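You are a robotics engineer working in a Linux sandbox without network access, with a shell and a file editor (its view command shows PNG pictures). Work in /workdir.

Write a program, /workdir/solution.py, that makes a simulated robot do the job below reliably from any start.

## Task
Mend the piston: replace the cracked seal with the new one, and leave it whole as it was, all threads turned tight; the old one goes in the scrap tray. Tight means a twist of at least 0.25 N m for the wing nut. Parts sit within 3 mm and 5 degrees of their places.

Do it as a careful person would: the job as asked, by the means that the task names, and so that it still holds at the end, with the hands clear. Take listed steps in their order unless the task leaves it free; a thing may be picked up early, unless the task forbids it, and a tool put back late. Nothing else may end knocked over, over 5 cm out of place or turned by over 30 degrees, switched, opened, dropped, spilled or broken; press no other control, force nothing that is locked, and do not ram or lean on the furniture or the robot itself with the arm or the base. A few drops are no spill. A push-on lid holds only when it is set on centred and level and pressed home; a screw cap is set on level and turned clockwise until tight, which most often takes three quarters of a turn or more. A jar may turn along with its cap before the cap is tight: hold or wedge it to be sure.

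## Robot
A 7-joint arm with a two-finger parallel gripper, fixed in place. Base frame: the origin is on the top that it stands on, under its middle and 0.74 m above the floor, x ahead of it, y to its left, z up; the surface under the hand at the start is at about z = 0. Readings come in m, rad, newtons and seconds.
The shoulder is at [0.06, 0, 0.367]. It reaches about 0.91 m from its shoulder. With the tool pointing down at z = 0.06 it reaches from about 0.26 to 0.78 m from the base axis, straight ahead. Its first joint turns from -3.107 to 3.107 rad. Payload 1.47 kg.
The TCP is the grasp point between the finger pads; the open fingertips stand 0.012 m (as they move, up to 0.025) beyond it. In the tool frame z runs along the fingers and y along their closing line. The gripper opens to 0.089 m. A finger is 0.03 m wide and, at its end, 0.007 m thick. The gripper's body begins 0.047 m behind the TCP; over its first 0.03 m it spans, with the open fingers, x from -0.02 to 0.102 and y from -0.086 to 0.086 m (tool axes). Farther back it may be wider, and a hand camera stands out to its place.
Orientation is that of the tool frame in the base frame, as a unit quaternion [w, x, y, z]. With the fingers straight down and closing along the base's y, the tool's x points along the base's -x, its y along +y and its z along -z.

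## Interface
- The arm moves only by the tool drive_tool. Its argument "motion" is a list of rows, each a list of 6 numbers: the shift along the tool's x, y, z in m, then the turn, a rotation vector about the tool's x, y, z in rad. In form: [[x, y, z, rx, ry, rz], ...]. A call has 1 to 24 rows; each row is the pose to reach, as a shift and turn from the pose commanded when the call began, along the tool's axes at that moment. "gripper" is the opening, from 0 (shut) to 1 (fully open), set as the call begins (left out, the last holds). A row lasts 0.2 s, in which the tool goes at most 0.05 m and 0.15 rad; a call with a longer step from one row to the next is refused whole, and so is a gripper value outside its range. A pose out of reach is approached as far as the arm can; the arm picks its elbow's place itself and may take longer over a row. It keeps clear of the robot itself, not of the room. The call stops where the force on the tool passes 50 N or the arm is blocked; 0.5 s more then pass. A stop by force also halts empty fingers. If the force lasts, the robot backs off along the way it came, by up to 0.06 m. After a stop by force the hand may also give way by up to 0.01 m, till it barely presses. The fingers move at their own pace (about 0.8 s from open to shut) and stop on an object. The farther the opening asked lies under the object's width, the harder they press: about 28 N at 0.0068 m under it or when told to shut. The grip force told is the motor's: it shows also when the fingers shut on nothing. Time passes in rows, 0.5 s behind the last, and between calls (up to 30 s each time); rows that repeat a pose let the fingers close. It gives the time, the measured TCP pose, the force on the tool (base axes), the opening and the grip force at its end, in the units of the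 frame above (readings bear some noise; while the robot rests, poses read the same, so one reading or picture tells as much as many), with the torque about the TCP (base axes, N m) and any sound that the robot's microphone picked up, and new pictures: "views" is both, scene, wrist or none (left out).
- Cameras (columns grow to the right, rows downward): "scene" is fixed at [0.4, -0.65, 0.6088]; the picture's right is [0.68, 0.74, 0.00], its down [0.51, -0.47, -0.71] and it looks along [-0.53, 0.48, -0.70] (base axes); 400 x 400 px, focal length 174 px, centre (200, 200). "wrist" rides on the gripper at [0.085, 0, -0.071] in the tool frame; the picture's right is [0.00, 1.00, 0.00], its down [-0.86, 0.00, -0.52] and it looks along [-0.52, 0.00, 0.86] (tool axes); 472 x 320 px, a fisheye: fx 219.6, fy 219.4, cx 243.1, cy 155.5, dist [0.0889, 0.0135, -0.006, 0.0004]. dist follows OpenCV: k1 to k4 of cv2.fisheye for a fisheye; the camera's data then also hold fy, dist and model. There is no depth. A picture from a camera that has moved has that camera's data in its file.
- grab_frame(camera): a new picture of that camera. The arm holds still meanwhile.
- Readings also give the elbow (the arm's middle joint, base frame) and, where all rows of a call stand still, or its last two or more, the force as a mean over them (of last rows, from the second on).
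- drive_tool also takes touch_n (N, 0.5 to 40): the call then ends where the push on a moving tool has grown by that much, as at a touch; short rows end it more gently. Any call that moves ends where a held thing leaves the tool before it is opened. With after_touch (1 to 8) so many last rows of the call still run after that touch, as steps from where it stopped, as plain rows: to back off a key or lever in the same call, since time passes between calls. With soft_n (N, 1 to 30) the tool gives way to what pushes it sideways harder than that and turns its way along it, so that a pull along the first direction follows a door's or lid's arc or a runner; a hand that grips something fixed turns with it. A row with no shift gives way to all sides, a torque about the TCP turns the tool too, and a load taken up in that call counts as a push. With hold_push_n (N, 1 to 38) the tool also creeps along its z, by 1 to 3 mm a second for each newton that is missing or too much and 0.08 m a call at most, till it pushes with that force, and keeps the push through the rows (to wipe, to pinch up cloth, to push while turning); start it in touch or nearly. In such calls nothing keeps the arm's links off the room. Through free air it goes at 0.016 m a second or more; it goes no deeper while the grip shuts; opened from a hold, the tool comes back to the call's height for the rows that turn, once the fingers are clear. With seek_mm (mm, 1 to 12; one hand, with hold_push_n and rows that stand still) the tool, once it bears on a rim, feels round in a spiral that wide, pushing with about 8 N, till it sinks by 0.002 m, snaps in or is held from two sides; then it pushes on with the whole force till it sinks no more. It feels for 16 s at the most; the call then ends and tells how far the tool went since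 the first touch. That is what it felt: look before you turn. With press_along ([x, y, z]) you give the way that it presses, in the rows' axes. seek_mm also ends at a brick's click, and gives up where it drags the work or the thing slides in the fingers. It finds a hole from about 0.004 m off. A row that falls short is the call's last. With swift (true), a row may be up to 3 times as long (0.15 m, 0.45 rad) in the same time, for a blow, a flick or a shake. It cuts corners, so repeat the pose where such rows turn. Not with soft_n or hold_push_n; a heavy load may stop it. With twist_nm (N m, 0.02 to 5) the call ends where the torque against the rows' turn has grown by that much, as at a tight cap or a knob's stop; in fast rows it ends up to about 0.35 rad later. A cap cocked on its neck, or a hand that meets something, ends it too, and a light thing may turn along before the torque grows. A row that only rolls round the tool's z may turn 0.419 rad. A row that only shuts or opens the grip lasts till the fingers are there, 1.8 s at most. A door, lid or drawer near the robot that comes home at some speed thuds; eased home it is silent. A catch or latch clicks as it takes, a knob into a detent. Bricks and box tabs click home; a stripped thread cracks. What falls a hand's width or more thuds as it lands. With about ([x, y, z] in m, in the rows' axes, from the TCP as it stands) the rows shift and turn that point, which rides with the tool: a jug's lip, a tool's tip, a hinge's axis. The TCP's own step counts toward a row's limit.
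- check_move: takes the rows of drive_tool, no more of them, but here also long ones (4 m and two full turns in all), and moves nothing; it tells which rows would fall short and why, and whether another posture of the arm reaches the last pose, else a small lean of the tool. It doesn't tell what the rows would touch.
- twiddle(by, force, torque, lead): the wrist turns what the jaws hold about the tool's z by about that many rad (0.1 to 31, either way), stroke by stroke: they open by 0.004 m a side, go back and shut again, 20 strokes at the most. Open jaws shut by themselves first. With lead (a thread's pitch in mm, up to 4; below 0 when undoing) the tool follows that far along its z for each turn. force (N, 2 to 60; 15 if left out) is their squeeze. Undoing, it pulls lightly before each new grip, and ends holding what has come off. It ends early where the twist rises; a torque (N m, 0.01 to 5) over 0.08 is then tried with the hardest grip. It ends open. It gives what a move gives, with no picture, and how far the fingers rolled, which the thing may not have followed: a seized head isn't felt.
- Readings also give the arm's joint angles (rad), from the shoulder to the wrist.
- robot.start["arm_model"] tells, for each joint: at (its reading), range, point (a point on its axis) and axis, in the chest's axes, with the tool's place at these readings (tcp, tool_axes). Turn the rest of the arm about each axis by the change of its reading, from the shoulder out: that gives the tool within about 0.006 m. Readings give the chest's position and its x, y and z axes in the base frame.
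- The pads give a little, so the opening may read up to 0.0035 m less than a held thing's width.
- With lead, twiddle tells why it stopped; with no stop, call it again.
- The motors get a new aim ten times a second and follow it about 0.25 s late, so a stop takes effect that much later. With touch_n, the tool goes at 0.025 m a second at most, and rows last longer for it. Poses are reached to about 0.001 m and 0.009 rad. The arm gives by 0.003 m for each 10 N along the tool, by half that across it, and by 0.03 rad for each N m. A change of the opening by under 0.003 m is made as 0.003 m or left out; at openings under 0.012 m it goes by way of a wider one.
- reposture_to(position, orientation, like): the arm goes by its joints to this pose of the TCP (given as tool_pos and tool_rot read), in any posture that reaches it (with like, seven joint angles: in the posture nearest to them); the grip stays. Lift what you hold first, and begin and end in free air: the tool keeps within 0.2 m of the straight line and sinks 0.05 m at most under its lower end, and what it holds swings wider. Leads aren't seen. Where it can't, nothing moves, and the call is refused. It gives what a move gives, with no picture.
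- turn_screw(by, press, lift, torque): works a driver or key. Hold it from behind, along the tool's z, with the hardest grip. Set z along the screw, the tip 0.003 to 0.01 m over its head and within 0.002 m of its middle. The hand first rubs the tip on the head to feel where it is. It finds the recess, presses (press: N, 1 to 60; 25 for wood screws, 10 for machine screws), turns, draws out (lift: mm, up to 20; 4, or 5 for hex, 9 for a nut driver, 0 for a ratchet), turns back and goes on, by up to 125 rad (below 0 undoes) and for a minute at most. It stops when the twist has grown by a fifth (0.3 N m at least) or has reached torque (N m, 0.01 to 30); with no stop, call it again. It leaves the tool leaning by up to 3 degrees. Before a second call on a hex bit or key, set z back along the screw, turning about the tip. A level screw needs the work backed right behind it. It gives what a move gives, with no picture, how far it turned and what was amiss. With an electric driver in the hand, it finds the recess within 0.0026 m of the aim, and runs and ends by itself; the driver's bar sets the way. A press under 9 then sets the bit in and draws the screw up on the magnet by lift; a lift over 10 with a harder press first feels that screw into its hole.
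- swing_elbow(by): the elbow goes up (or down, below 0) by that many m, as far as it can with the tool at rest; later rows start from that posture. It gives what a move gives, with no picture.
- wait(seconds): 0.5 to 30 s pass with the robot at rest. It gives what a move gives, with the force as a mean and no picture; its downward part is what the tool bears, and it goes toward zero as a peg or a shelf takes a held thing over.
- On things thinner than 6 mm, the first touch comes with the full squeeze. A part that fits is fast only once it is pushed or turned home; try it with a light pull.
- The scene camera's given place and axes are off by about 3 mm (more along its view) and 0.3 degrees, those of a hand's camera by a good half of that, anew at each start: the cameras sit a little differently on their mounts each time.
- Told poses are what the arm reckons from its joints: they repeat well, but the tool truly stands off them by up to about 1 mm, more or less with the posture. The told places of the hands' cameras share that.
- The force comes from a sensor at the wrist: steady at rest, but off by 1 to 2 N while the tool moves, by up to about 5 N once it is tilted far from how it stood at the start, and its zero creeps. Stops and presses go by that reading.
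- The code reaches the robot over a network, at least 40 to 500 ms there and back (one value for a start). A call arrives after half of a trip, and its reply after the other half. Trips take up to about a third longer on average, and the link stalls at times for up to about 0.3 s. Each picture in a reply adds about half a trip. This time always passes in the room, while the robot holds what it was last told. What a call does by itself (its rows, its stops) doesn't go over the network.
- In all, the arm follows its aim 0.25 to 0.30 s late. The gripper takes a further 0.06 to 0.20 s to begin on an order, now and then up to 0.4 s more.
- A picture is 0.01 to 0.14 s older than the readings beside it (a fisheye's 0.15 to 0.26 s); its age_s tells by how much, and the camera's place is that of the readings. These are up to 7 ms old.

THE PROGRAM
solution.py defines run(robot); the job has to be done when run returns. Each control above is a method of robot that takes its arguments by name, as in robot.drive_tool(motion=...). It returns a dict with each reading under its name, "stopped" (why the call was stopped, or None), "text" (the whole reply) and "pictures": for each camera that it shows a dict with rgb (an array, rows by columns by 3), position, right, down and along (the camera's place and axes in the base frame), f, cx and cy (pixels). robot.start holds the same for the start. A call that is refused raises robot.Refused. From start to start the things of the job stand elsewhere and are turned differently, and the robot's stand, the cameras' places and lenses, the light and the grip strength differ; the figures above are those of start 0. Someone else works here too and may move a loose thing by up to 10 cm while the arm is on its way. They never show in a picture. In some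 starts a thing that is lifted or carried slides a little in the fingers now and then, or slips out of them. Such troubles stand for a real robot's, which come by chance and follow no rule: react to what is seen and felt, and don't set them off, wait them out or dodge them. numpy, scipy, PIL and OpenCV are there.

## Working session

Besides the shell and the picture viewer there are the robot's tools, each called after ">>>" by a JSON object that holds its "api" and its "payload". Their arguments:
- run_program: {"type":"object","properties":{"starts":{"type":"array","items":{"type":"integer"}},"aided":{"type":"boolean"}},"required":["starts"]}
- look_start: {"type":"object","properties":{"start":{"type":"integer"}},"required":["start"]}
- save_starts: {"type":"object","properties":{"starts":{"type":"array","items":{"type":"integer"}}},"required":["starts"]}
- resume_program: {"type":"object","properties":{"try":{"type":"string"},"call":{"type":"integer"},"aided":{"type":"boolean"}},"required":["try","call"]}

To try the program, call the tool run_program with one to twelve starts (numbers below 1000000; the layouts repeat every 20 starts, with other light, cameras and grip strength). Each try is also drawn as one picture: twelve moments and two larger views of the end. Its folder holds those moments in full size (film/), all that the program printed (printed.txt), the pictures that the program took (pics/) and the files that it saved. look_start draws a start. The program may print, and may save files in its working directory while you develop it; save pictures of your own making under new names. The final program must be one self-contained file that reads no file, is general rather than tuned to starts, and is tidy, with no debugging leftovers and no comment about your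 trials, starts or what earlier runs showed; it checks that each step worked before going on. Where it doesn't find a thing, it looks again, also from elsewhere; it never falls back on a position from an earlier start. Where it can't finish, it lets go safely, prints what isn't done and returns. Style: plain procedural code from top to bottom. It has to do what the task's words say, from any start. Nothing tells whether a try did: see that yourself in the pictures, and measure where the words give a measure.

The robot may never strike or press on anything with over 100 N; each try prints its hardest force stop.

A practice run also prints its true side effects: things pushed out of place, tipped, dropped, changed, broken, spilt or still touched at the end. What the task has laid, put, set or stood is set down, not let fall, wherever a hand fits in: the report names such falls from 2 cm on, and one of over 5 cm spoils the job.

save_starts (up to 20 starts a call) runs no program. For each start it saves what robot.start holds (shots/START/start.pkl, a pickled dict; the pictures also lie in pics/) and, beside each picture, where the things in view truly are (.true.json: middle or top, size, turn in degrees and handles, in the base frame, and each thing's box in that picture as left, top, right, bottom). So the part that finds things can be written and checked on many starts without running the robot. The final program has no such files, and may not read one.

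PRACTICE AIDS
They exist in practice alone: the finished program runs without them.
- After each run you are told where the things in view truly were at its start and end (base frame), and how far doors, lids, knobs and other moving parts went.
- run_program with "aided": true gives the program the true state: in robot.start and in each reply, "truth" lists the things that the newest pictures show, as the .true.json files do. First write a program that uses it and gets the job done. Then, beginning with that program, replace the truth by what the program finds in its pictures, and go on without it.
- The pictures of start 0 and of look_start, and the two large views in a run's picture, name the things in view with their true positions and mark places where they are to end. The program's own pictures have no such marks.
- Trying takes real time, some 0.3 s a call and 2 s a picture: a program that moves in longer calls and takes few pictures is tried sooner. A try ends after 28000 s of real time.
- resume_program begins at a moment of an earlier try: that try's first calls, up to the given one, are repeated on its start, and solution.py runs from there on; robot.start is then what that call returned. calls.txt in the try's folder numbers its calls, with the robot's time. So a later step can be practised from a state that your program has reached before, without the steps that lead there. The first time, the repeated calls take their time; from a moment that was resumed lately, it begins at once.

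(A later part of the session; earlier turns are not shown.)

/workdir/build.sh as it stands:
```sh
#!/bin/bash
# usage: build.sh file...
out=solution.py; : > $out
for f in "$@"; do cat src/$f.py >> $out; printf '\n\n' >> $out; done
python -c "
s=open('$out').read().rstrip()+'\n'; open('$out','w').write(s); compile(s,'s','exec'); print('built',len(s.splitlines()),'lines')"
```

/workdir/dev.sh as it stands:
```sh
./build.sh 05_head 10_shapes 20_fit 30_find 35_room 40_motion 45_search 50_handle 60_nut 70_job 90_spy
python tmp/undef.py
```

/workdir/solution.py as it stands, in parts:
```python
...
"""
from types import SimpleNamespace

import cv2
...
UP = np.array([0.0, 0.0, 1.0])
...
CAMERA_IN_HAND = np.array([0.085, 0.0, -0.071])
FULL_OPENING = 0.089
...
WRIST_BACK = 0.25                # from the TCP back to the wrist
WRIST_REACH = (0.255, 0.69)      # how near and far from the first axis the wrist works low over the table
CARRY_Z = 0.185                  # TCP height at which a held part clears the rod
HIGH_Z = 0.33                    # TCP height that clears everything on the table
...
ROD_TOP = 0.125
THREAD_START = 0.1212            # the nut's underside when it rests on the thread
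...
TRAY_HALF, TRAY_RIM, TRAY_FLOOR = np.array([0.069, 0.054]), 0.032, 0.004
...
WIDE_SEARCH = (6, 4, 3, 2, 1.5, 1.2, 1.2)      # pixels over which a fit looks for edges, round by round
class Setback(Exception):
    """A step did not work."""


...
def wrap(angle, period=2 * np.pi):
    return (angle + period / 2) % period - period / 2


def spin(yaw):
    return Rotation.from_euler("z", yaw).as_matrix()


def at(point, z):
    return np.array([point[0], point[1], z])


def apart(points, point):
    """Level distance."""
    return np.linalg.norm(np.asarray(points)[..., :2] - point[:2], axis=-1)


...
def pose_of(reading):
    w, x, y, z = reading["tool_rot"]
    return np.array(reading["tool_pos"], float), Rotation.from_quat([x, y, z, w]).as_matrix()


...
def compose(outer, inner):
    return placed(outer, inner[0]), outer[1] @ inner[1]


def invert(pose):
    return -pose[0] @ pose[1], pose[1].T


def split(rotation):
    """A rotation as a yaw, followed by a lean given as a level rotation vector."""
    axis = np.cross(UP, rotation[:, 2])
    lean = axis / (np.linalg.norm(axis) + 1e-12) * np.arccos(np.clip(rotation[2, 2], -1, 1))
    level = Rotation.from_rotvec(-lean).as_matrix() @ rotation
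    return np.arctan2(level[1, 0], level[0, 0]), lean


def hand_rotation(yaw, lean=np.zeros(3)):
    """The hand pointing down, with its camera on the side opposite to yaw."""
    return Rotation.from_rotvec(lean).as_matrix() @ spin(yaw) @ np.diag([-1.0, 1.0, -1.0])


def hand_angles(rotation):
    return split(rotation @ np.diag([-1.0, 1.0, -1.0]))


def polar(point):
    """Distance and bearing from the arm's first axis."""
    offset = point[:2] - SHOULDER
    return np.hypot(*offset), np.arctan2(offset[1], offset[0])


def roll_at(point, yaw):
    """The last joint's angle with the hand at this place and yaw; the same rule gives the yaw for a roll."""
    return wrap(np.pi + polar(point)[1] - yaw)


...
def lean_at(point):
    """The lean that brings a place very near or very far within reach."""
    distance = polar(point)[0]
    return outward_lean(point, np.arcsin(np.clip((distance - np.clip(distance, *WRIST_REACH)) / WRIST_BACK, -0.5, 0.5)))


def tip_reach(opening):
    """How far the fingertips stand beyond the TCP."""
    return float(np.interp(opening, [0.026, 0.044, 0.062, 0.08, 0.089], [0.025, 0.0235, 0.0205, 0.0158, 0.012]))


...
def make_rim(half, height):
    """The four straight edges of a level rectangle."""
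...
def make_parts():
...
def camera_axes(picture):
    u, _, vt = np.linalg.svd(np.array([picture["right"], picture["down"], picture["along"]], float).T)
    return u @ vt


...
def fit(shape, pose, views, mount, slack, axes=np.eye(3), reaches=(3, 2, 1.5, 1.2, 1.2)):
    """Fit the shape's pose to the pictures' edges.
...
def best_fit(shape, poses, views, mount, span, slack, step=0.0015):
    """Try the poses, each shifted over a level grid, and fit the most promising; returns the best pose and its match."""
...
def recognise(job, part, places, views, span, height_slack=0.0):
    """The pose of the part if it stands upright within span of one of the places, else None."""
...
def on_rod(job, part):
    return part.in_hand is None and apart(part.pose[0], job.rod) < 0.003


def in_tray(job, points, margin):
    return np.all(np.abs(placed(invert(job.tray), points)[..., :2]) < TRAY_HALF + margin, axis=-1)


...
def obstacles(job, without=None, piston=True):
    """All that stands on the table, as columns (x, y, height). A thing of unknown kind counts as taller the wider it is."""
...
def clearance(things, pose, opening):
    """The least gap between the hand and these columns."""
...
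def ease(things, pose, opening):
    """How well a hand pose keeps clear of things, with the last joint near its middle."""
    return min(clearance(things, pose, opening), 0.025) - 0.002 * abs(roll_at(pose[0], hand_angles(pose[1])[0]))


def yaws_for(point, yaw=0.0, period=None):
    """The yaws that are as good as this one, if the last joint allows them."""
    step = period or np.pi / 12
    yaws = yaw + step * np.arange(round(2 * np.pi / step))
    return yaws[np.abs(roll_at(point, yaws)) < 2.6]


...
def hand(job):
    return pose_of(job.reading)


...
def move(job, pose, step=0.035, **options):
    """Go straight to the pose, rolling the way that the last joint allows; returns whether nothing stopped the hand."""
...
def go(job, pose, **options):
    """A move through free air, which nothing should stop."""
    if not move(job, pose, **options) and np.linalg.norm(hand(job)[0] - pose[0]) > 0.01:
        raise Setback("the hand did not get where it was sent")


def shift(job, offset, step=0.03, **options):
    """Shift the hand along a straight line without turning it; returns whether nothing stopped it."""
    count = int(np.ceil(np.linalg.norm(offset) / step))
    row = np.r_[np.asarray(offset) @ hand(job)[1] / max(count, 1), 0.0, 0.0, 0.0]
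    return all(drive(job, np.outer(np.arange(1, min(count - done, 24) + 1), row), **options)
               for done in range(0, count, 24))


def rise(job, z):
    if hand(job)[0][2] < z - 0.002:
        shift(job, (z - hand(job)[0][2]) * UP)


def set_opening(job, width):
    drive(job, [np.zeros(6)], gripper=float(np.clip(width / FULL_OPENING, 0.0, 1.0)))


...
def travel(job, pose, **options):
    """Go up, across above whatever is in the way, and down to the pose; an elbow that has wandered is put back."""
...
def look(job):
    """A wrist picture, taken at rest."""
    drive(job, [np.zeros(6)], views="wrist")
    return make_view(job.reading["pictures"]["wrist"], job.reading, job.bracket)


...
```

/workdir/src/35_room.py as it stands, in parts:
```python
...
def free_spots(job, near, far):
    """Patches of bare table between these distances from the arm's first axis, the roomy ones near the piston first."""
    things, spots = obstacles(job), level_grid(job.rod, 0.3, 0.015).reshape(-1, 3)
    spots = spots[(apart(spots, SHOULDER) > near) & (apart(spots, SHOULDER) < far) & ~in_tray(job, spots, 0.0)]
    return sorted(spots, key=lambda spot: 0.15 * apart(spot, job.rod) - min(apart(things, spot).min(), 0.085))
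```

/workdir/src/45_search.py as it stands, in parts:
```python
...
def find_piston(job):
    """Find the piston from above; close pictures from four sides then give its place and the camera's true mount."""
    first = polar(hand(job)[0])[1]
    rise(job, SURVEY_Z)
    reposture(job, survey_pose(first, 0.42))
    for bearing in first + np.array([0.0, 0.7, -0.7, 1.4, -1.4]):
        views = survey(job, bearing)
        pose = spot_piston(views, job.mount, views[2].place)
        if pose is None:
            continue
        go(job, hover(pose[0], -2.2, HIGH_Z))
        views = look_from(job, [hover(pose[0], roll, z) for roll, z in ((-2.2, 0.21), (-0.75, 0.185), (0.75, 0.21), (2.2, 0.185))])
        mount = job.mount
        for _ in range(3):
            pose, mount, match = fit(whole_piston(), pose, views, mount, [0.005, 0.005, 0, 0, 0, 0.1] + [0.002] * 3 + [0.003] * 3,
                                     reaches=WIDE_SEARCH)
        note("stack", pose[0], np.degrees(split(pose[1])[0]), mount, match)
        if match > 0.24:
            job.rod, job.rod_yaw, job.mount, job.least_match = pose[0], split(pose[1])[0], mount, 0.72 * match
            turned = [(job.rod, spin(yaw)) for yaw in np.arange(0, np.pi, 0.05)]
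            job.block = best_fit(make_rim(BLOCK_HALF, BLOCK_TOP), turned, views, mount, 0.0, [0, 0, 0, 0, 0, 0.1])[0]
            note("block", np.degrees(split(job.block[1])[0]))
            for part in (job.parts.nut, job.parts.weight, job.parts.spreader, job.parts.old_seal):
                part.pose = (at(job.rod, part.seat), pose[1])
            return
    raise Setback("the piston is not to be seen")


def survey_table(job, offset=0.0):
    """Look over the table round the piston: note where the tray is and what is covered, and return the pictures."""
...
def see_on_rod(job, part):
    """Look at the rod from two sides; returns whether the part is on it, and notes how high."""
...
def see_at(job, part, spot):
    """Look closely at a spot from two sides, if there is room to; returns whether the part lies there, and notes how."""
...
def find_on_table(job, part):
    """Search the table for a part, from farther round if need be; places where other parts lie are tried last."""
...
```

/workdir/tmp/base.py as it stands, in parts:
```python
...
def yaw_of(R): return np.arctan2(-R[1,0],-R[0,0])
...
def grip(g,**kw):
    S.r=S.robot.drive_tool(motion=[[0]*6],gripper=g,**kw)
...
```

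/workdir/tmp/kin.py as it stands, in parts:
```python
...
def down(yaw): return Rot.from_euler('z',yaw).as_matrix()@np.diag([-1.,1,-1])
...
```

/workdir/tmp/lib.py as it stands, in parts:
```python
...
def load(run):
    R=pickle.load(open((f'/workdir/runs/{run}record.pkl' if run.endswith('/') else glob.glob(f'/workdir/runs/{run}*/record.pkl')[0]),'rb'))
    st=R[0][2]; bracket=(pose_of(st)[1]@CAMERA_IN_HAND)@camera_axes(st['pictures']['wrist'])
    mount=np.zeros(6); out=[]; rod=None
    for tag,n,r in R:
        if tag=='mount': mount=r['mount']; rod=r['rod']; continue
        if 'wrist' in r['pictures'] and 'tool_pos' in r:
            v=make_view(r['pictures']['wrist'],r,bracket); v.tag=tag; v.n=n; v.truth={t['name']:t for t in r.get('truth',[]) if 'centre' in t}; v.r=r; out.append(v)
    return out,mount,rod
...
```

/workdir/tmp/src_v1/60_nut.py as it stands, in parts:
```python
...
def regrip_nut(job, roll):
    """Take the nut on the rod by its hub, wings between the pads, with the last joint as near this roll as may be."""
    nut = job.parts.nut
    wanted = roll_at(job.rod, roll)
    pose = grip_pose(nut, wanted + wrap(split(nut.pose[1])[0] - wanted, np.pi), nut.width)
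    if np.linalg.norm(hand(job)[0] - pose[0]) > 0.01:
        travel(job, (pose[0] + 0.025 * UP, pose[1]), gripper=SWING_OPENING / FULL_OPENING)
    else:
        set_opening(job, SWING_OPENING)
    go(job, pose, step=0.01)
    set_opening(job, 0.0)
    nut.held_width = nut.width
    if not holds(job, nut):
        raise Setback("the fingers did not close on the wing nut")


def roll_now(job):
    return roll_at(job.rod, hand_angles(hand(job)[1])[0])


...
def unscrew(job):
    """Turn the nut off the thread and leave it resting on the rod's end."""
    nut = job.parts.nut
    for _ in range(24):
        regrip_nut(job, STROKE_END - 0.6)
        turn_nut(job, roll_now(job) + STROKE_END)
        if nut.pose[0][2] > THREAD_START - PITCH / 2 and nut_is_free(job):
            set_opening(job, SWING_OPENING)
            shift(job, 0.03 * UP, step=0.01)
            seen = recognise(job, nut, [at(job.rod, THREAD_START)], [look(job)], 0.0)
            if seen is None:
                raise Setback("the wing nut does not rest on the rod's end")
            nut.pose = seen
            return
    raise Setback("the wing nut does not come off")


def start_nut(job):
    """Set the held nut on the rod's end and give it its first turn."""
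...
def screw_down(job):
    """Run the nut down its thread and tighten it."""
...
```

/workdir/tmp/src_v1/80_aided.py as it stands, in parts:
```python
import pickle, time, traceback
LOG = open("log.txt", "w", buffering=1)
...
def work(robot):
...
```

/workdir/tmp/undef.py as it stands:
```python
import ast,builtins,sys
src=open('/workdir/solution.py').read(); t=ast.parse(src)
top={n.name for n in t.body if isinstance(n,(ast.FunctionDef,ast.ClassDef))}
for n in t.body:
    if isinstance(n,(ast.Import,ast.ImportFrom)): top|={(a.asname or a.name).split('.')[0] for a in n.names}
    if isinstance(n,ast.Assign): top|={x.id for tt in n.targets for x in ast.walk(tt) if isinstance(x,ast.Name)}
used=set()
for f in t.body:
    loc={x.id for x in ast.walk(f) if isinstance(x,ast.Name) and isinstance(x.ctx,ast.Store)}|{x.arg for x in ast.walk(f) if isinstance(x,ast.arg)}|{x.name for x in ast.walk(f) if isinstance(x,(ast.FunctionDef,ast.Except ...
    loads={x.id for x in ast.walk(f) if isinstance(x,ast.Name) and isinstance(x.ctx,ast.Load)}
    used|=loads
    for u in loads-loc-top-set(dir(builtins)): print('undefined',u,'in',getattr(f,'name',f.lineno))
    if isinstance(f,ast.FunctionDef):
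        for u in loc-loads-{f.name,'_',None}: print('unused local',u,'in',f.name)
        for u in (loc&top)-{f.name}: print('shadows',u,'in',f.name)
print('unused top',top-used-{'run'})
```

```bash
cd /workdir; cat > src/50_handle.py <<'E'
# ---------------------------------------------------------------- holding a part

def holds(job, part):
    return abs(job.reading["opening"] - part.held_width) < 0.004


def grip_pose(stance, point, yaw, width, pitch=0.0, aside=0.0):
    """The hand's pose for a grip, pitched about the closing line and set aside across it if asked."""
    rotation = hand_rotation(yaw, pitch * spin(yaw)[:, 1])
    tips = point + (stance.tips + 0.015 * abs(np.sin(pitch))) * UP + aside * spin(yaw)[:, 0]
    return tips - tip_reach(width) * rotation[:, 2], rotation


def choose_grip(job, part):
    """The best grip as its pose, its width and whether it is the plain, upright one that the rod needs."""
    stance, spot, yaw = part.stance, part.pose[0], yaw_of(part.pose)
    ways, leanings = [(0.0, stance.width, 0.0)], [(0.0, 0.0)]
    if not on_rod(job, part):
        leanings = [(pitch, aside) for pitch in (0.0, 0.2, -0.2, 0.4, -0.4) for aside in (0.0, 0.006, -0.006)]
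        if stance is job.parts.nut.stances[0]:
            ways += [(0.35, stance.width, 0.004), (-0.35, stance.width, 0.004), (np.pi / 2, WING_SPAN, 0.004)]
    things, grips = obstacles(job, part, piston=not on_rod(job, part)), []
    for (skew, width, awkward), (pitch, aside) in product(ways, leanings):
        for turn in yaws_for(spot, yaw + skew, np.pi if (stance.period or 0) >= np.pi else None):
            pose = grip_pose(stance, spot, turn, width, pitch, aside)
            trouble = awkward + 0.01 * abs(pitch) + 0.6 * abs(aside)
            if on_rod(job, part) or WRIST_REACH[0] < polar(pose[0] - WRIST_BACK * pose[1][:, 2])[0] < WRIST_REACH[1]:
                room = clearance(things, pose, width + 0.02)
                merit = ease(things, pose, width + 0.02) - trouble + 0.03 * (trouble == 0 and room > 0.002)
                grips.append((merit, room, pose, width, trouble == 0))
    _, room, pose, width, plain = max(grips, key=lambda grip: grip[0], default=(0, -1, None, None, None))
    note("grip", part.name, room, width, plain, None if pose is None else np.degrees(hand_angles(pose[1])[1]).round())
    if room < -0.004 and not on_rod(job, part):
        raise Setback(f"there is no room to take the {part.name}")
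    return pose, width, plain


def fit_in_hand(job, part, view, guess):
    """The held part's pose in the tool frame as the picture shows it: it can slide and swivel between the pads."""
    pose = fit(part.stance, compose(view.tool, guess), [view], job.mount, [0.003, 0.0002, 0.003, 0, 0.1, 0],
               axes=view.tool[1], reaches=WIDE_SEARCH)[0]
    return compose(invert(view.tool), pose)


def grasp(job, part, pose, width):
    """Come down to the pose, shut the fingers and note how the part lies in them."""
    if not move(job, pose, step=0.005, touch_n=5) and hand(job)[0][2] > pose[0][2] + 0.003:
        raise Setback(f"the fingers met something on the way to the {part.name}")
    set_opening(job, 0.0)
    part.held_width = width
    if not holds(job, part):
        raise Setback(f"the fingers did not close on the {part.name}")
    view = look(job)
    seen = fit(part.stance, part.pose, [view], job.mount, [0.001, 0.001, 0, 0, 0, 0.05 * bool(part.stance.period)])[0]
    part.in_hand = compose(invert(view.tool), seen)
    part.in_hand[0][1] = 0.0
    part.seen_in_hand = fit_in_hand(job, part, view, part.in_hand)


def check_grip(job, part):
    """Make sure that the part is still held, and follow it if it has slid."""
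    if not holds(job, part):
        raise Setback(f"the {part.name} slipped out of the fingers")
    seen = fit_in_hand(job, part, look(job), part.seen_in_hand)
    slide = compose(seen, invert(part.seen_in_hand))
    note("check", part.name, seen[0] - part.seen_in_hand[0], Rotation.from_matrix(slide[1]).as_rotvec())
    if np.linalg.norm(seen[0] - part.seen_in_hand[0]) > 0.001 or Rotation.from_matrix(slide[1]).magnitude() > 0.04:
        part.in_hand, part.seen_in_hand = compose(slide, part.in_hand), seen


def held_pose(job, part):
    return compose(hand(job), part.in_hand)


def hand_for(part, point, yaw):
    """The hand's pose that holds the part at this point and yaw, as level as the reach allows."""
    return compose((point, Rotation.from_rotvec(lean_at(point)).as_matrix() @ spin(yaw)), invert(part.in_hand))


def yaw_in_hand(part):
    return split(np.diag([-1.0, 1.0, -1.0]) @ part.in_hand[1])[0]


def roomiest_yaw(job, part, point, yaws):
    """Of these yaws of the hand, the one with most room to set the held part at the point; returns the part's yaw."""
    things = obstacles(job, part, piston=apart(point, job.rod) > 0.003)
    return max(yaws + yaw_in_hand(part), key=lambda yaw: ease(things, hand_for(part, point, yaw), part.held_width + 0.012))


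def feel_down(job, part, z, step=0.0007, force=2.5):
    """Lower the held part to this height at most; returns whether it touched something."""
    touched = not shift(job, (z - held_pose(job, part)[0][2]) * UP, step=step, touch_n=force)
    if not holds(job, part):
        raise Setback(f"the {part.name} slipped out of the fingers")
    return touched


def let_go(job, part, point):
    """Leave the part at this point: open a little and rise clear."""
    part.pose, part.in_hand = (point, spin(yaw_of(held_pose(job, part)))), None
    set_opening(job, part.held_width + 0.012)
    shift(job, 0.03 * UP, step=0.01)


# ---------------------------------------------------------------- parts on the table

def set_down(job, part, point, yaw):
    """Set the held part down gently on what lies at this point."""
    travel(job, hand_for(part, point + 0.035 * UP, yaw))
    check_grip(job, part)
    near = point + (0.007 + 0.03 * np.linalg.norm(lean_at(point))) * UP
    if not move(job, hand_for(part, near, yaw), step=0.005, touch_n=4) and held_pose(job, part)[0][2] > near[2] + 0.003:
        raise Setback(f"the {part.name} could not be lowered to its place")
    if not feel_down(job, part, point[2] - 0.01):
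        raise Setback(f"the {part.name} met nothing to stand on")
    note("set down", part.name, held_pose(job, part)[0])
    let_go(job, part, at(held_pose(job, part)[0], point[2]))


def park(job, part):
    spot = free_spots(job, 0.29, 0.6)[0]
    set_down(job, part, spot, roomiest_yaw(job, part, spot, yaws_for(spot)))


def take_from_table(job, part, grip):
    """Take the part as the function grip advises, after a last look from just above; returns whether the grip is plain."""
    (position, rotation), width, _ = grip(job, part)
    travel(job, (position + 0.05 * UP, rotation), gripper=min(1.0, (width + 0.03) / FULL_OPENING))
    if not recognise(job, part, [part.stance], [part.pose[0]], [look(job)], 0.006, yaw=yaw_of(part.pose)):
        raise Setback(f"the {part.name} is not where it was")
    pose, width, plain = grip(job, part)
    approach = go if Rotation.from_matrix(rotation.T @ pose[1]).magnitude() < 0.3 else travel
    approach(job, (pose[0] + 0.028 * UP, pose[1]), gripper=min(1.0, (width + 0.02) / FULL_OPENING))
    grasp(job, part, pose, width)
    rise(job, CARRY_Z)
    return plain


def turning_poses(stance, point, yaw):
    """The hand's poses for taking a fallen part and for leaving it turned up."""
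    return [grip_pose(stance, point, yaw, stance.width, pitch, -0.009) for pitch in TURNING_PITCHES]


def turning_grip(job, part):
    return turning_poses(part.stance, part.pose[0], yaw_of(part.pose))[0], part.stance.width, False


def turning_room(things, stance, point, yaw):
    """The room for turning up a fallen part that lies so; the joints allow it only with the hand pitched sideways."""
    if not (0.37 < polar(point)[0] < 0.51 and 1.1 < abs(roll_at(point, yaw)) < 2.3 and point[2] < 0.003):
        return -1.0
    return min(clearance(things, pose, stance.width + 0.02) for pose in turning_poses(stance, point, yaw))


def turn_up(job, part):
    """Take a fallen part with the hand pitched one way, set it down pitched the other way, and see how it settles."""
    take_from_table(job, part, turning_grip)
    spot, yaw = part.pose[0], yaw_of(part.pose)
    position, rotation = turning_poses(part.stance, spot, yaw)[1]
    go(job, (at(position, 0.12), rotation))
    go(job, (at(position, 0.055), rotation), step=0.01, touch_n=4)
    if shift(job, -0.035 * UP, step=0.001, touch_n=2.5):
        raise Setback(f"the {part.name} met nothing to stand on")
    let_go(job, part, spot)
    go(job, (at(spot, CARRY_Z), hand_rotation(yaw)))
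    if not see_at(job, part, spot):
        raise Setback(f"the {part.name} has rolled away")


def pick_up(job, part, upright=True):
    """Take the part from the table. From an awkward place it is first moved clear, and if it has fallen, turned up."""
    for _ in range(8):
        fallen_over = upright and part.stance.fallen
        if fallen_over and turning_room(obstacles(job, part), part.stance, part.pose[0], yaw_of(part.pose)) > 0.005:
            turn_up(job, part)
            continue
        plain = take_from_table(job, part, choose_grip)
        if fallen_over:
            things, spots = obstacles(job), free_spots(job, 0.39, 0.49)[:80]
            places = [(spot, roll_at(spot, roll)) for spot in spots for roll in (-2.1, -1.7, -1.3, 1.3, 1.7, 2.1)]
            set_down(job, part, *max(places, key=lambda place: min(turning_room(things, part.stance, *place), 0.035)))
        elif plain:
            return
        else:
            park(job, part)
    raise Setback(f"the {part.name} cannot be gripped upright")


def prise_loose(job, seal):
    """Tip a spreader that has jammed in a seal, by squeezing the seal's wall and the spreader's hub together."""
    things, spot, width = obstacles(job, seal), seal.pose[0], 0.041

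    def astride(yaw):
        rotation = hand_rotation(yaw, 0.17 * spin(yaw)[:, 0])
        return spot - 0.0085 * spin(yaw)[:, 1] + 0.0155 * UP - tip_reach(width) * rotation[:, 2], rotation

    things = things[apart(things, spot) > seal.stance.radius]
    pose = max(map(astride, yaws_for(spot)), key=lambda pose: ease(things, pose, width + 0.014))
    travel(job, (pose[0] + 0.03 * UP, pose[1]), gripper=(width + 0.014) / FULL_OPENING)
    go(job, pose, step=0.003, touch_n=4)
    set_opening(job, width - 0.007)
    set_opening(job, width + 0.014)
    shift(job, 0.03 * UP, step=0.01)


# ---------------------------------------------------------------- parts on the rod

def grasp_on_rod(job, part, pose):
    travel(job, (at(pose[0], max(pose[0][2] + 0.025, 0.15)), pose[1]), gripper=(part.stance.width + 0.02) / FULL_OPENING)
    grasp(job, part, pose, part.stance.width)


def lift_off(job, part):
    """Take the part off the rod."""
    grasp_on_rod(job, part, choose_grip(job, part)[0])
    if not shift(job, (CARRY_Z - hand(job)[0][2]) * UP, step=0.005, touch_n=25):
        raise Setback(f"the {part.name} does not come off the rod")


def find_hole(job, part, yaw, depth):
    """Feel the held part onto the rod: its end is tapered, so the search circles the spot where the part sank lowest."""
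    travel(job, hand_for(part, at(job.rod, ROD_TOP + 0.025), yaw))
    middle, lowest, misses, snug = job.rod, np.inf, 0, part is job.parts.new_seal
    for _ in range(24):
        spot = middle + spin(2.4 * misses) @ [0.0007 * np.sqrt(misses), 0.0, 0.0]
        go(job, hand_for(part, at(spot, ROD_TOP + 0.008), yaw), step=0.01)
        check_grip(job, part)
        go(job, hand_for(part, at(spot, ROD_TOP + 0.003), yaw), step=0.003)
        feel_down(job, part, ROD_TOP - (0.013 if snug else 0.008), step=0.0005, force=14 if snug else 3)
        foot = held_pose(job, part)[0]
        note("probe", part.name, spot - job.rod, foot - job.rod, job.reading["ft_force"])
        if foot[2] < ROD_TOP - depth:
            return
        middle, lowest, misses = (foot, foot[2], 1) if foot[2] < lowest - 0.0005 else (middle, lowest, misses + 1)
    raise Setback(f"the {part.name} does not go onto the rod")


def slide_home(job, part, yaw):
    """Slide the held part down the rod until it is seated, and leave it there; the snug seal is pressed home."""
    move(job, hand_for(part, at(job.rod, part.seat + 0.004), yaw), step=0.002, touch_n=6)
    force = max(15 - job.reading["ft_force"][2], 5) if part is job.parts.new_seal else 3
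    feel_down(job, part, part.seat - 0.006, force=force)
    note("seated", part.name, held_pose(job, part)[0] - job.rod, job.reading["ft_force"])
    let_go(job, part, at(job.rod, part.seat))
E
cat > src/70_job.py <<'E'
# ---------------------------------------------------------------- the steps of the job

def seal_around(job, part):
    """The seal in which a part on the table lies, if any."""
    for seal in (job.parts.old_seal, job.parts.new_seal):
        if seal is not part and seal.pose is not None and not on_rod(job, seal) and apart(part.pose[0], seal.pose[0]) < 0.025:
            return seal
    return None


def take(job, part):
    """Get the part into the hand, from the rod or from the table; what lies in a seal is first laid aside."""
    if on_rod(job, part):
        if part is job.parts.nut:
            unscrew(job)
        return lift_off(job, part)
    for other in (job.parts.nut, job.parts.weight, job.parts.spreader):
        if seal_around(job, other) is part:
            persist(job, lay_aside, other)
    if part is job.parts.spreader and seal_around(job, part):
        prise_loose(job, seal_around(job, part))
    pick_up(job, part, upright=part is not job.parts.old_seal)


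def lay_aside(job, part):
    if on_rod(job, part) or in_tray(job, part.pose[0], 0.0) or seal_around(job, part):
        take(job, part)
        park(job, part)


def lies_in_tray(job, part):
    return part.pose[0][2] < TRAY_RIM / 2 and in_tray(job, part.pose[0], 0.006 - part.stance.radius)


def scrap(job, part):
    """Set the part down in the tray, which is looked at again on arrival, and see that it lies there."""
    survey_table(job)
    if not lies_in_tray(job, part):
        take(job, part)
        middle = at(job.tray[0], TRAY_FLOOR)
        yaw = roomiest_yaw(job, part, middle, yaws_for(middle, yaw_of(job.tray) + np.pi / 2, np.pi))
        travel(job, hand_for(part, middle + 0.06 * UP, yaw))
        rim = make_rim(TRAY_HALF, TRAY_RIM)
        match = best_fit(rim, [job.tray], [look(job)], job.mount, 0.004, [0.003, 0.003, 0, 0, 0, 0.03])[1]
        note("tray again", match)
        if match < 0.6 * job.least_match:
            raise Setback("the scrap tray is not where it was")
        set_down(job, part, middle, yaw)
    if not (see_at(job, part, part.pose[0]) and lies_in_tray(job, part)):
        raise Setback(f"the {part.name} is not in the scrap tray")


def fit_on(job, part):
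    """Put the part on the rod and see that it is home; one that sits high or askew is gripped anew and pressed."""
    period = part.stances[0].period
    if not on_rod(job, part):
        take(job, part)
        yaw = roomiest_yaw(job, part, at(job.rod, part.seat), yaws_for(job.rod, job.rod_yaw - yaw_in_hand(part), period))
        find_hole(job, part, yaw, 0.005)
        slide_home(job, part, yaw)
        job.last_roll = roll_now(job)
    for allowed in np.array([0.0012, 0.0018, 0.0025]) + (0.0 if part is job.parts.new_seal else 0.0015):
        if not see_on_rod(job, part):
            raise Setback(f"the {part.name} is not on the rod")
        askew = wrap(yaw_of(part.pose) - job.rod_yaw, period) if period else 0.0
        if part.pose[0][2] < part.seat + allowed and abs(askew) < 0.06:
            return
        job.last_roll -= np.copysign(np.pi / 2, job.last_roll)
        grasp_on_rod(job, part, grip_pose(part.stance, part.pose[0], roll_at(job.rod, job.last_roll), part.stance.width))
        slide_home(job, part, yaw_of(held_pose(job, part)) - askew)
    raise Setback(f"the {part.name} does not sit home")


def screw_on(job, nut):
    """Start the nut on the thread, run it down and tighten it, and see that it is down."""
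    if on_rod(job, nut) and nut.pose[0][2] > THREAD_START + 0.0015:
        lift_off(job, nut)
        park(job, nut)
    if not on_rod(job, nut):
        take(job, nut)
        start_nut(job)
    screw_down(job)
    if not see_on_rod(job, nut) or nut.pose[0][2] > nut.seat + 0.0025:
        raise Setback("the wing nut is not down on the valve weight")


def free_hand(job):
    """Get the hand empty and up: a part that is still held is set down on the table."""
    for part in vars(job.parts).values():
        if part.in_hand is not None and holds(job, part):
            if shift(job, max(CARRY_Z - hand(job)[0][2], 0.0) * UP, step=0.005, touch_n=25):
                survey_table(job)
                park(job, part)
        part.in_hand = None
    set_opening(job, max(job.reading["opening"] + 0.012, 0.036))
    rise(job, CARRY_Z)


def persist(job, step, part):
    """Do a step; after each setback the part is looked for anew."""
    for attempt in range(10):
        try:
            if attempt:
                free_hand(job)
                if not see_on_rod(job, part):
                    find_on_table(job, part)
            return step(job, part)
        except (Setback, job.robot.Refused) as setback:
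            print(f"Setback: {setback}.")
            note("SETBACK", setback)
    raise Failure(f"the {part.name} could not be handled")


def run(robot):
    start, parts = robot.start, make_parts()
    job = SimpleNamespace(robot=robot, reading=start, parts=parts, mount=np.zeros(6), covered=None, last_roll=0.0,
                          bracket=pose_of(start)[1] @ CAMERA_IN_HAND @ camera_axes(start["pictures"]["wrist"]))
    steps = [("take off the wing nut", lay_aside, parts.nut),
             ("take off the valve weight", lay_aside, parts.weight),
             ("take off the spreader", lay_aside, parts.spreader),
             ("put the cracked seal in the scrap tray", scrap, parts.old_seal),
             ("fit the new seal", fit_on, parts.new_seal),
             ("fit the spreader", fit_on, parts.spreader),
             ("fit the valve weight", fit_on, parts.weight),
             ("tighten the wing nut", screw_on, parts.nut),
             ("see that the cracked seal is still in the tray", scrap, parts.old_seal)]
    try:
        find_piston(job)
        find_on_table(job, parts.new_seal)
        while steps:
            note("=====", steps[0][1].__name__, steps[0][2].name, job)
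            persist(job, *steps[0][1:])
            steps.pop(0)
        print("The piston is mended.")
    except (Setback, Failure, robot.Refused) as reason:
        print(f"Stopped, as {reason}. Not done: {'; '.join(step[0] for step in steps)}.")
        with suppress(Setback, robot.Refused):
            free_hand(job)
    with suppress(Setback, robot.Refused):
        rise(job, HIGH_Z)
E
python - <<'E'
def edit(name, *pairs):
    p=f'src/{name}.py'; s=open(p).read()
    for a,b in pairs:
        assert s.count(a)>=1,(name,s.count(a),a)
        s=s.replace(a,b)
    open(p,'w').write(s)
edit('05_head',("from types import SimpleNamespace\n","from contextlib import suppress\nfrom itertools import product\nfrom types import SimpleNamespace\n"),
('''    """A step did not work."""
''','''    """A step did not work, but may be tried again."""


class Failure(Exception):
    """A step did not work in any of its attempts."""
'''),
('''def hand_rotation(''','''def yaw_of(pose):
    return split(pose[1])[0]


def hand_rotation('''))
edit('45_search',("job.rod, job.rod_yaw, job.mount, job.least_match = pose[0], split(pose[1])[0], mount","job.rod, job.rod_yaw, job.mount, job.least_match = pose[0], yaw_of(pose), mount"))
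edit('60_nut',
("    pose = grip_pose(nut, wanted + wrap(split(nut.pose[1])[0] - wanted, np.pi), nut.width)","    pose = grip_pose(nut.stance, nut.pose[0], wanted + wrap(yaw_of(nut.pose) - wanted, np.pi), nut.stance.width)"),
("nut.held_width = nut.width","nut.held_width = nut.stance.width"),
('''            seen = recognise(job, nut, [at(job.rod, THREAD_START)], [look(job)], 0.0)
            if seen is None:
                raise Setback("the wing nut does not rest on the rod's end")
            nut.pose = seen
''','''            if not recognise(job, nut, [nut.stance], [at(job.rod, THREAD_START)], [look(job)], 0.0):
                raise Setback("the wing nut does not rest on the rod's end")
'''))
E
cat > src/90_spy.py <<'E'
import pickle, time, traceback, base64, zlib
LOG = open("log.txt", "w", buffering=1)
RECORD = []
TRUTH = {}
TAG = ["start"]
SABOTAGE = 0.0
SPY = []


def note(*items):
    def short(x):
        if isinstance(x, np.ndarray): return str(np.round(x * 1000, 1))
        if isinstance(x, float): return "%.4f" % x
        return str(x).replace("array", "")
    if items[0] == "=====":
        TAG[0] = items[1] + " " + items[2]; SPY[0].job = job = items[3]; items = items[:3]
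    if items[0] in ("=====", "SETBACK") and SPY[0].job is not None:
        job = SPY[0].job
        state = {k: v for k, v in vars(job).items() if k not in ("robot", "reading", "parts")}
        state["parts"] = {k: dict(pose=p.pose, in_hand=p.in_hand, seen_in_hand=p.seen_in_hand, held_width=p.held_width, stance=[s is p.stance for s in p.stances].index(True)) for k, p in vars(job.parts).items()}
        RECORD.append(("job", SPY[0].calls, dict(state=base64.b64encode(zlib.compress(pickle.dumps(state))).decode(), tag=TAG[0], why=items[0])))
    if items[0] == "stack": RECORD.append(("mount", 0, dict(mount=items[3], rod=items[1])))
    print(*[short(x) for x in items], file=LOG)


class Spy:
    def __init__(self, robot):
        self.robot, self.start, self.Refused, self.calls, self.job, self.dropped = robot, robot.start, robot.Refused, 0, None, set()
        self.rng = np.random.default_rng(int(np.asarray(robot.start["pictures"]["wrist"]["rgb"]).sum()) if robot.start.get("pictures") else 0)
        self.take(robot.start)
        SPY.append(self)

    def take(self, r):
        for t in r.get("truth", []):
            if "centre" in t:
                old = TRUTH.get(t["name"])
                TRUTH[t["name"]] = t
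                if old and (np.abs(np.array(old["centre"]) - t["centre"]).max() > 0.0015 or abs(old["tilt"] - t["tilt"]) > 1):
                    inhand = (np.array(t["centre"]) - pose_of(r)[0]) @ pose_of(r)[1]
                    note("      truth", t["name"], t["centre"], t["yaw"], t["tilt"], inhand if np.linalg.norm(inhand) < 0.06 else "")
        if r.get("pictures"):
            RECORD.append((TAG[0], self.calls, {k: v for k, v in r.items() if k != "arm_model"}))

    def drop(self, kw):
        job = self.job
        if not SABOTAGE or job is None or TAG[0] in self.dropped or len(kw.get("motion", [])) < 3: return None
        held = [p for p in vars(job.parts).values() if p.in_hand is not None]
        rows = np.array(kw["motion"])
        if not held or np.linalg.norm(rows[-1, :2]) < 0.06 or hand(job)[0][2] > 0.2: return None
        self.dropped.add(TAG[0])
        if self.rng.random() > SABOTAGE: return None
        k = int(self.rng.integers(0, len(rows) - 1))
        before = hand(job)
        if k: r = self.call("drive_tool", motion=rows[:k].tolist())
        now = pose_of(r) if k else before
        rest = [compose(invert(now), compose(before, (row[:3], Rotation.from_rotvec(row[3:]).as_matrix()))) for row in rows[k:]]
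        self.call("drive_tool", motion=[np.r_[p, Rotation.from_matrix(R).as_rotvec()].tolist() for p, R in rest], gripper=(held[0].held_width + 0.005) / FULL_OPENING)
        r = self.call("drive_tool", motion=[[0] * 6], gripper=0.0)
        note("SABOTAGE", held[0].name, k, len(rows))
        return {**r, "stopped": "the held thing left the tool"}

    def call(self, name, **kw):
        r = getattr(self.robot, name)(**kw)
        self.calls += 1
        extra = [l for l in r["text"].split("\n") if l.split(":")[0] not in ('time_s', 'tool_pos', 'tool_rot', 'ft_force', 'moment', 'opening', 'gripper_force', 'joint angles', 'elbow', "joints allow a turn about the tool's z of", 'chest position', 'chest axes', 'mean force')]
        extra = " ".join(extra).replace("the force on the tool changed by as much as was asked; the commanded pose now lies on the row's line, as far along as the tool got", "TOUCH")
        if "tool_pos" in r:
            yaw, lean = hand_angles(pose_of(r)[1])
            print("   #%d" % self.calls, name[:5], r["time_s"], np.round(pose_of(r)[0] * 1000, 1), "y%.0f l%.0f" % (np.degrees(yaw), np.degrees(np.linalg.norm(lean))), r["opening"], r["ft_force"], r["moment"][2], extra[:200], file=LOG)
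        self.take(r)
        return r

    def __getattr__(self, name):
        return lambda **kw: self.drop(kw) or self.call(name, **kw)


plain_run = run


def run(robot):
    try:
        plain_run(Spy(robot))
    except Exception:
        note(traceback.format_exc()); print(traceback.format_exc()[-200:])
    note("cpu", time.process_time())
    pickle.dump(RECORD, open("record.pkl", "wb"))
E
sed -i "s/        if tag=='mount': mount/        if tag=='job': continue\n        if tag=='mount': mount/" tmp/lib.py
./dev.sh; python - <<'E'
import re
src=open('/workdir/solution.py').read()
src=src[:src.index("import pickle, time")]
exec(src)
P=make_parts()
for p in vars(P).values():
    for s in p.stances: print(p.name, s.fallen, s.period, round(s.width,4), round(s.tips,4), round(s.radius,4), round(s.height,4), np.round(s.frame[0]*1000,1), np.round(s.frame[1][:,2],2), np.round(s.frame[1][:,0],2))
E
```

```text
built 1381 lines
unused local job in turning_grip
unused top set()
wing nut False 3.141592653589793 0.0212 0.003 0.026 0.025 [0. 0. 0.] [0. 0. 1.] [1. 0. 0.]
wing nut True 6.283185307179586 0.051 0.0036 0.0264 0.0219 [-15.4   0.   10.9] [ 0.99 -0.   -0.1 ] [ 0.  1. -0.]
wing nut True 6.283185307179586 0.051 0.0015 0.0262 0.0248 [-13.   -0.   15.6] [ 0.84  0.   -0.54] [-0.  1. -0.]
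wing nut True 3.141592653589793 0.051 0.0038 0.026 0.025 [-0. -0. 25.] [ 0.  0. -1.] [-0.  1. -0.]
valve weight False None 0.026 0.0098 0.021 0.017 [0. 0. 0.] [0. 0. 1.] [1. 0. 0.]
valve weight True 6.283185307179586 0.042 0.0132 0.0211 0.0379 [-1.7 -0.  20. ] [ 0.85  0.   -0.52] [-0.  1. -0.]
valve weight True None 0.042 0.0093 0.021 0.017 [-0. -0. 17.] [ 0.  0. -1.] [-0.  1. -0.]
spreader False 1.0471975511965976 0.024 0.0155 0.0235 0.026 [0. 0. 0.] [0. 0. 1.] [1. 0. 0.]
spreader True 6.283185307179586 0.047 0.0152 0.0242 0.0431 [-4.3 -0.  23.4] [ 0.87  0.   -0.5 ] [-0.  1. -0.]
spreader True None 0.047 0.0153 0.0235 0.026 [-0. -0. 26.] [ 0.  0. -1.] [-0.  1. -0.]
cracked seal False None 0.0576 0.004 0.029 0.0168 [0. 0. 0.] [0. 0. 1.] [1. 0. 0.]
cracked seal True 6.283185307179586 0.057 0.0241 0.03 0.0575 [-8.9 -0.  30.9] [ 0.99  0.   -0.13] [-0.  1. -0.]
cracked seal True None 0.057 0.0021 0.029 0.0168 [-0.  -0.  16.8] [ 0.  0. -1.] [-0.  1. -0.]
seal False None 0.0576 0.004 0.029 0.0168 [0. 0. 0.] [0. 0. 1.] [1. 0. 0.]
seal True 6.283185307179586 0.057 0.0241 0.03 0.0575 [-8.9 -0.  30.9] [ 0.99  0.   -0.13] [-0.  1. -0.]
seal True None 0.057 0.0021 0.029 0.0168 [-0.  -0.  16.8] [ 0.  0. -1.] [-0.  1. -0.]
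```

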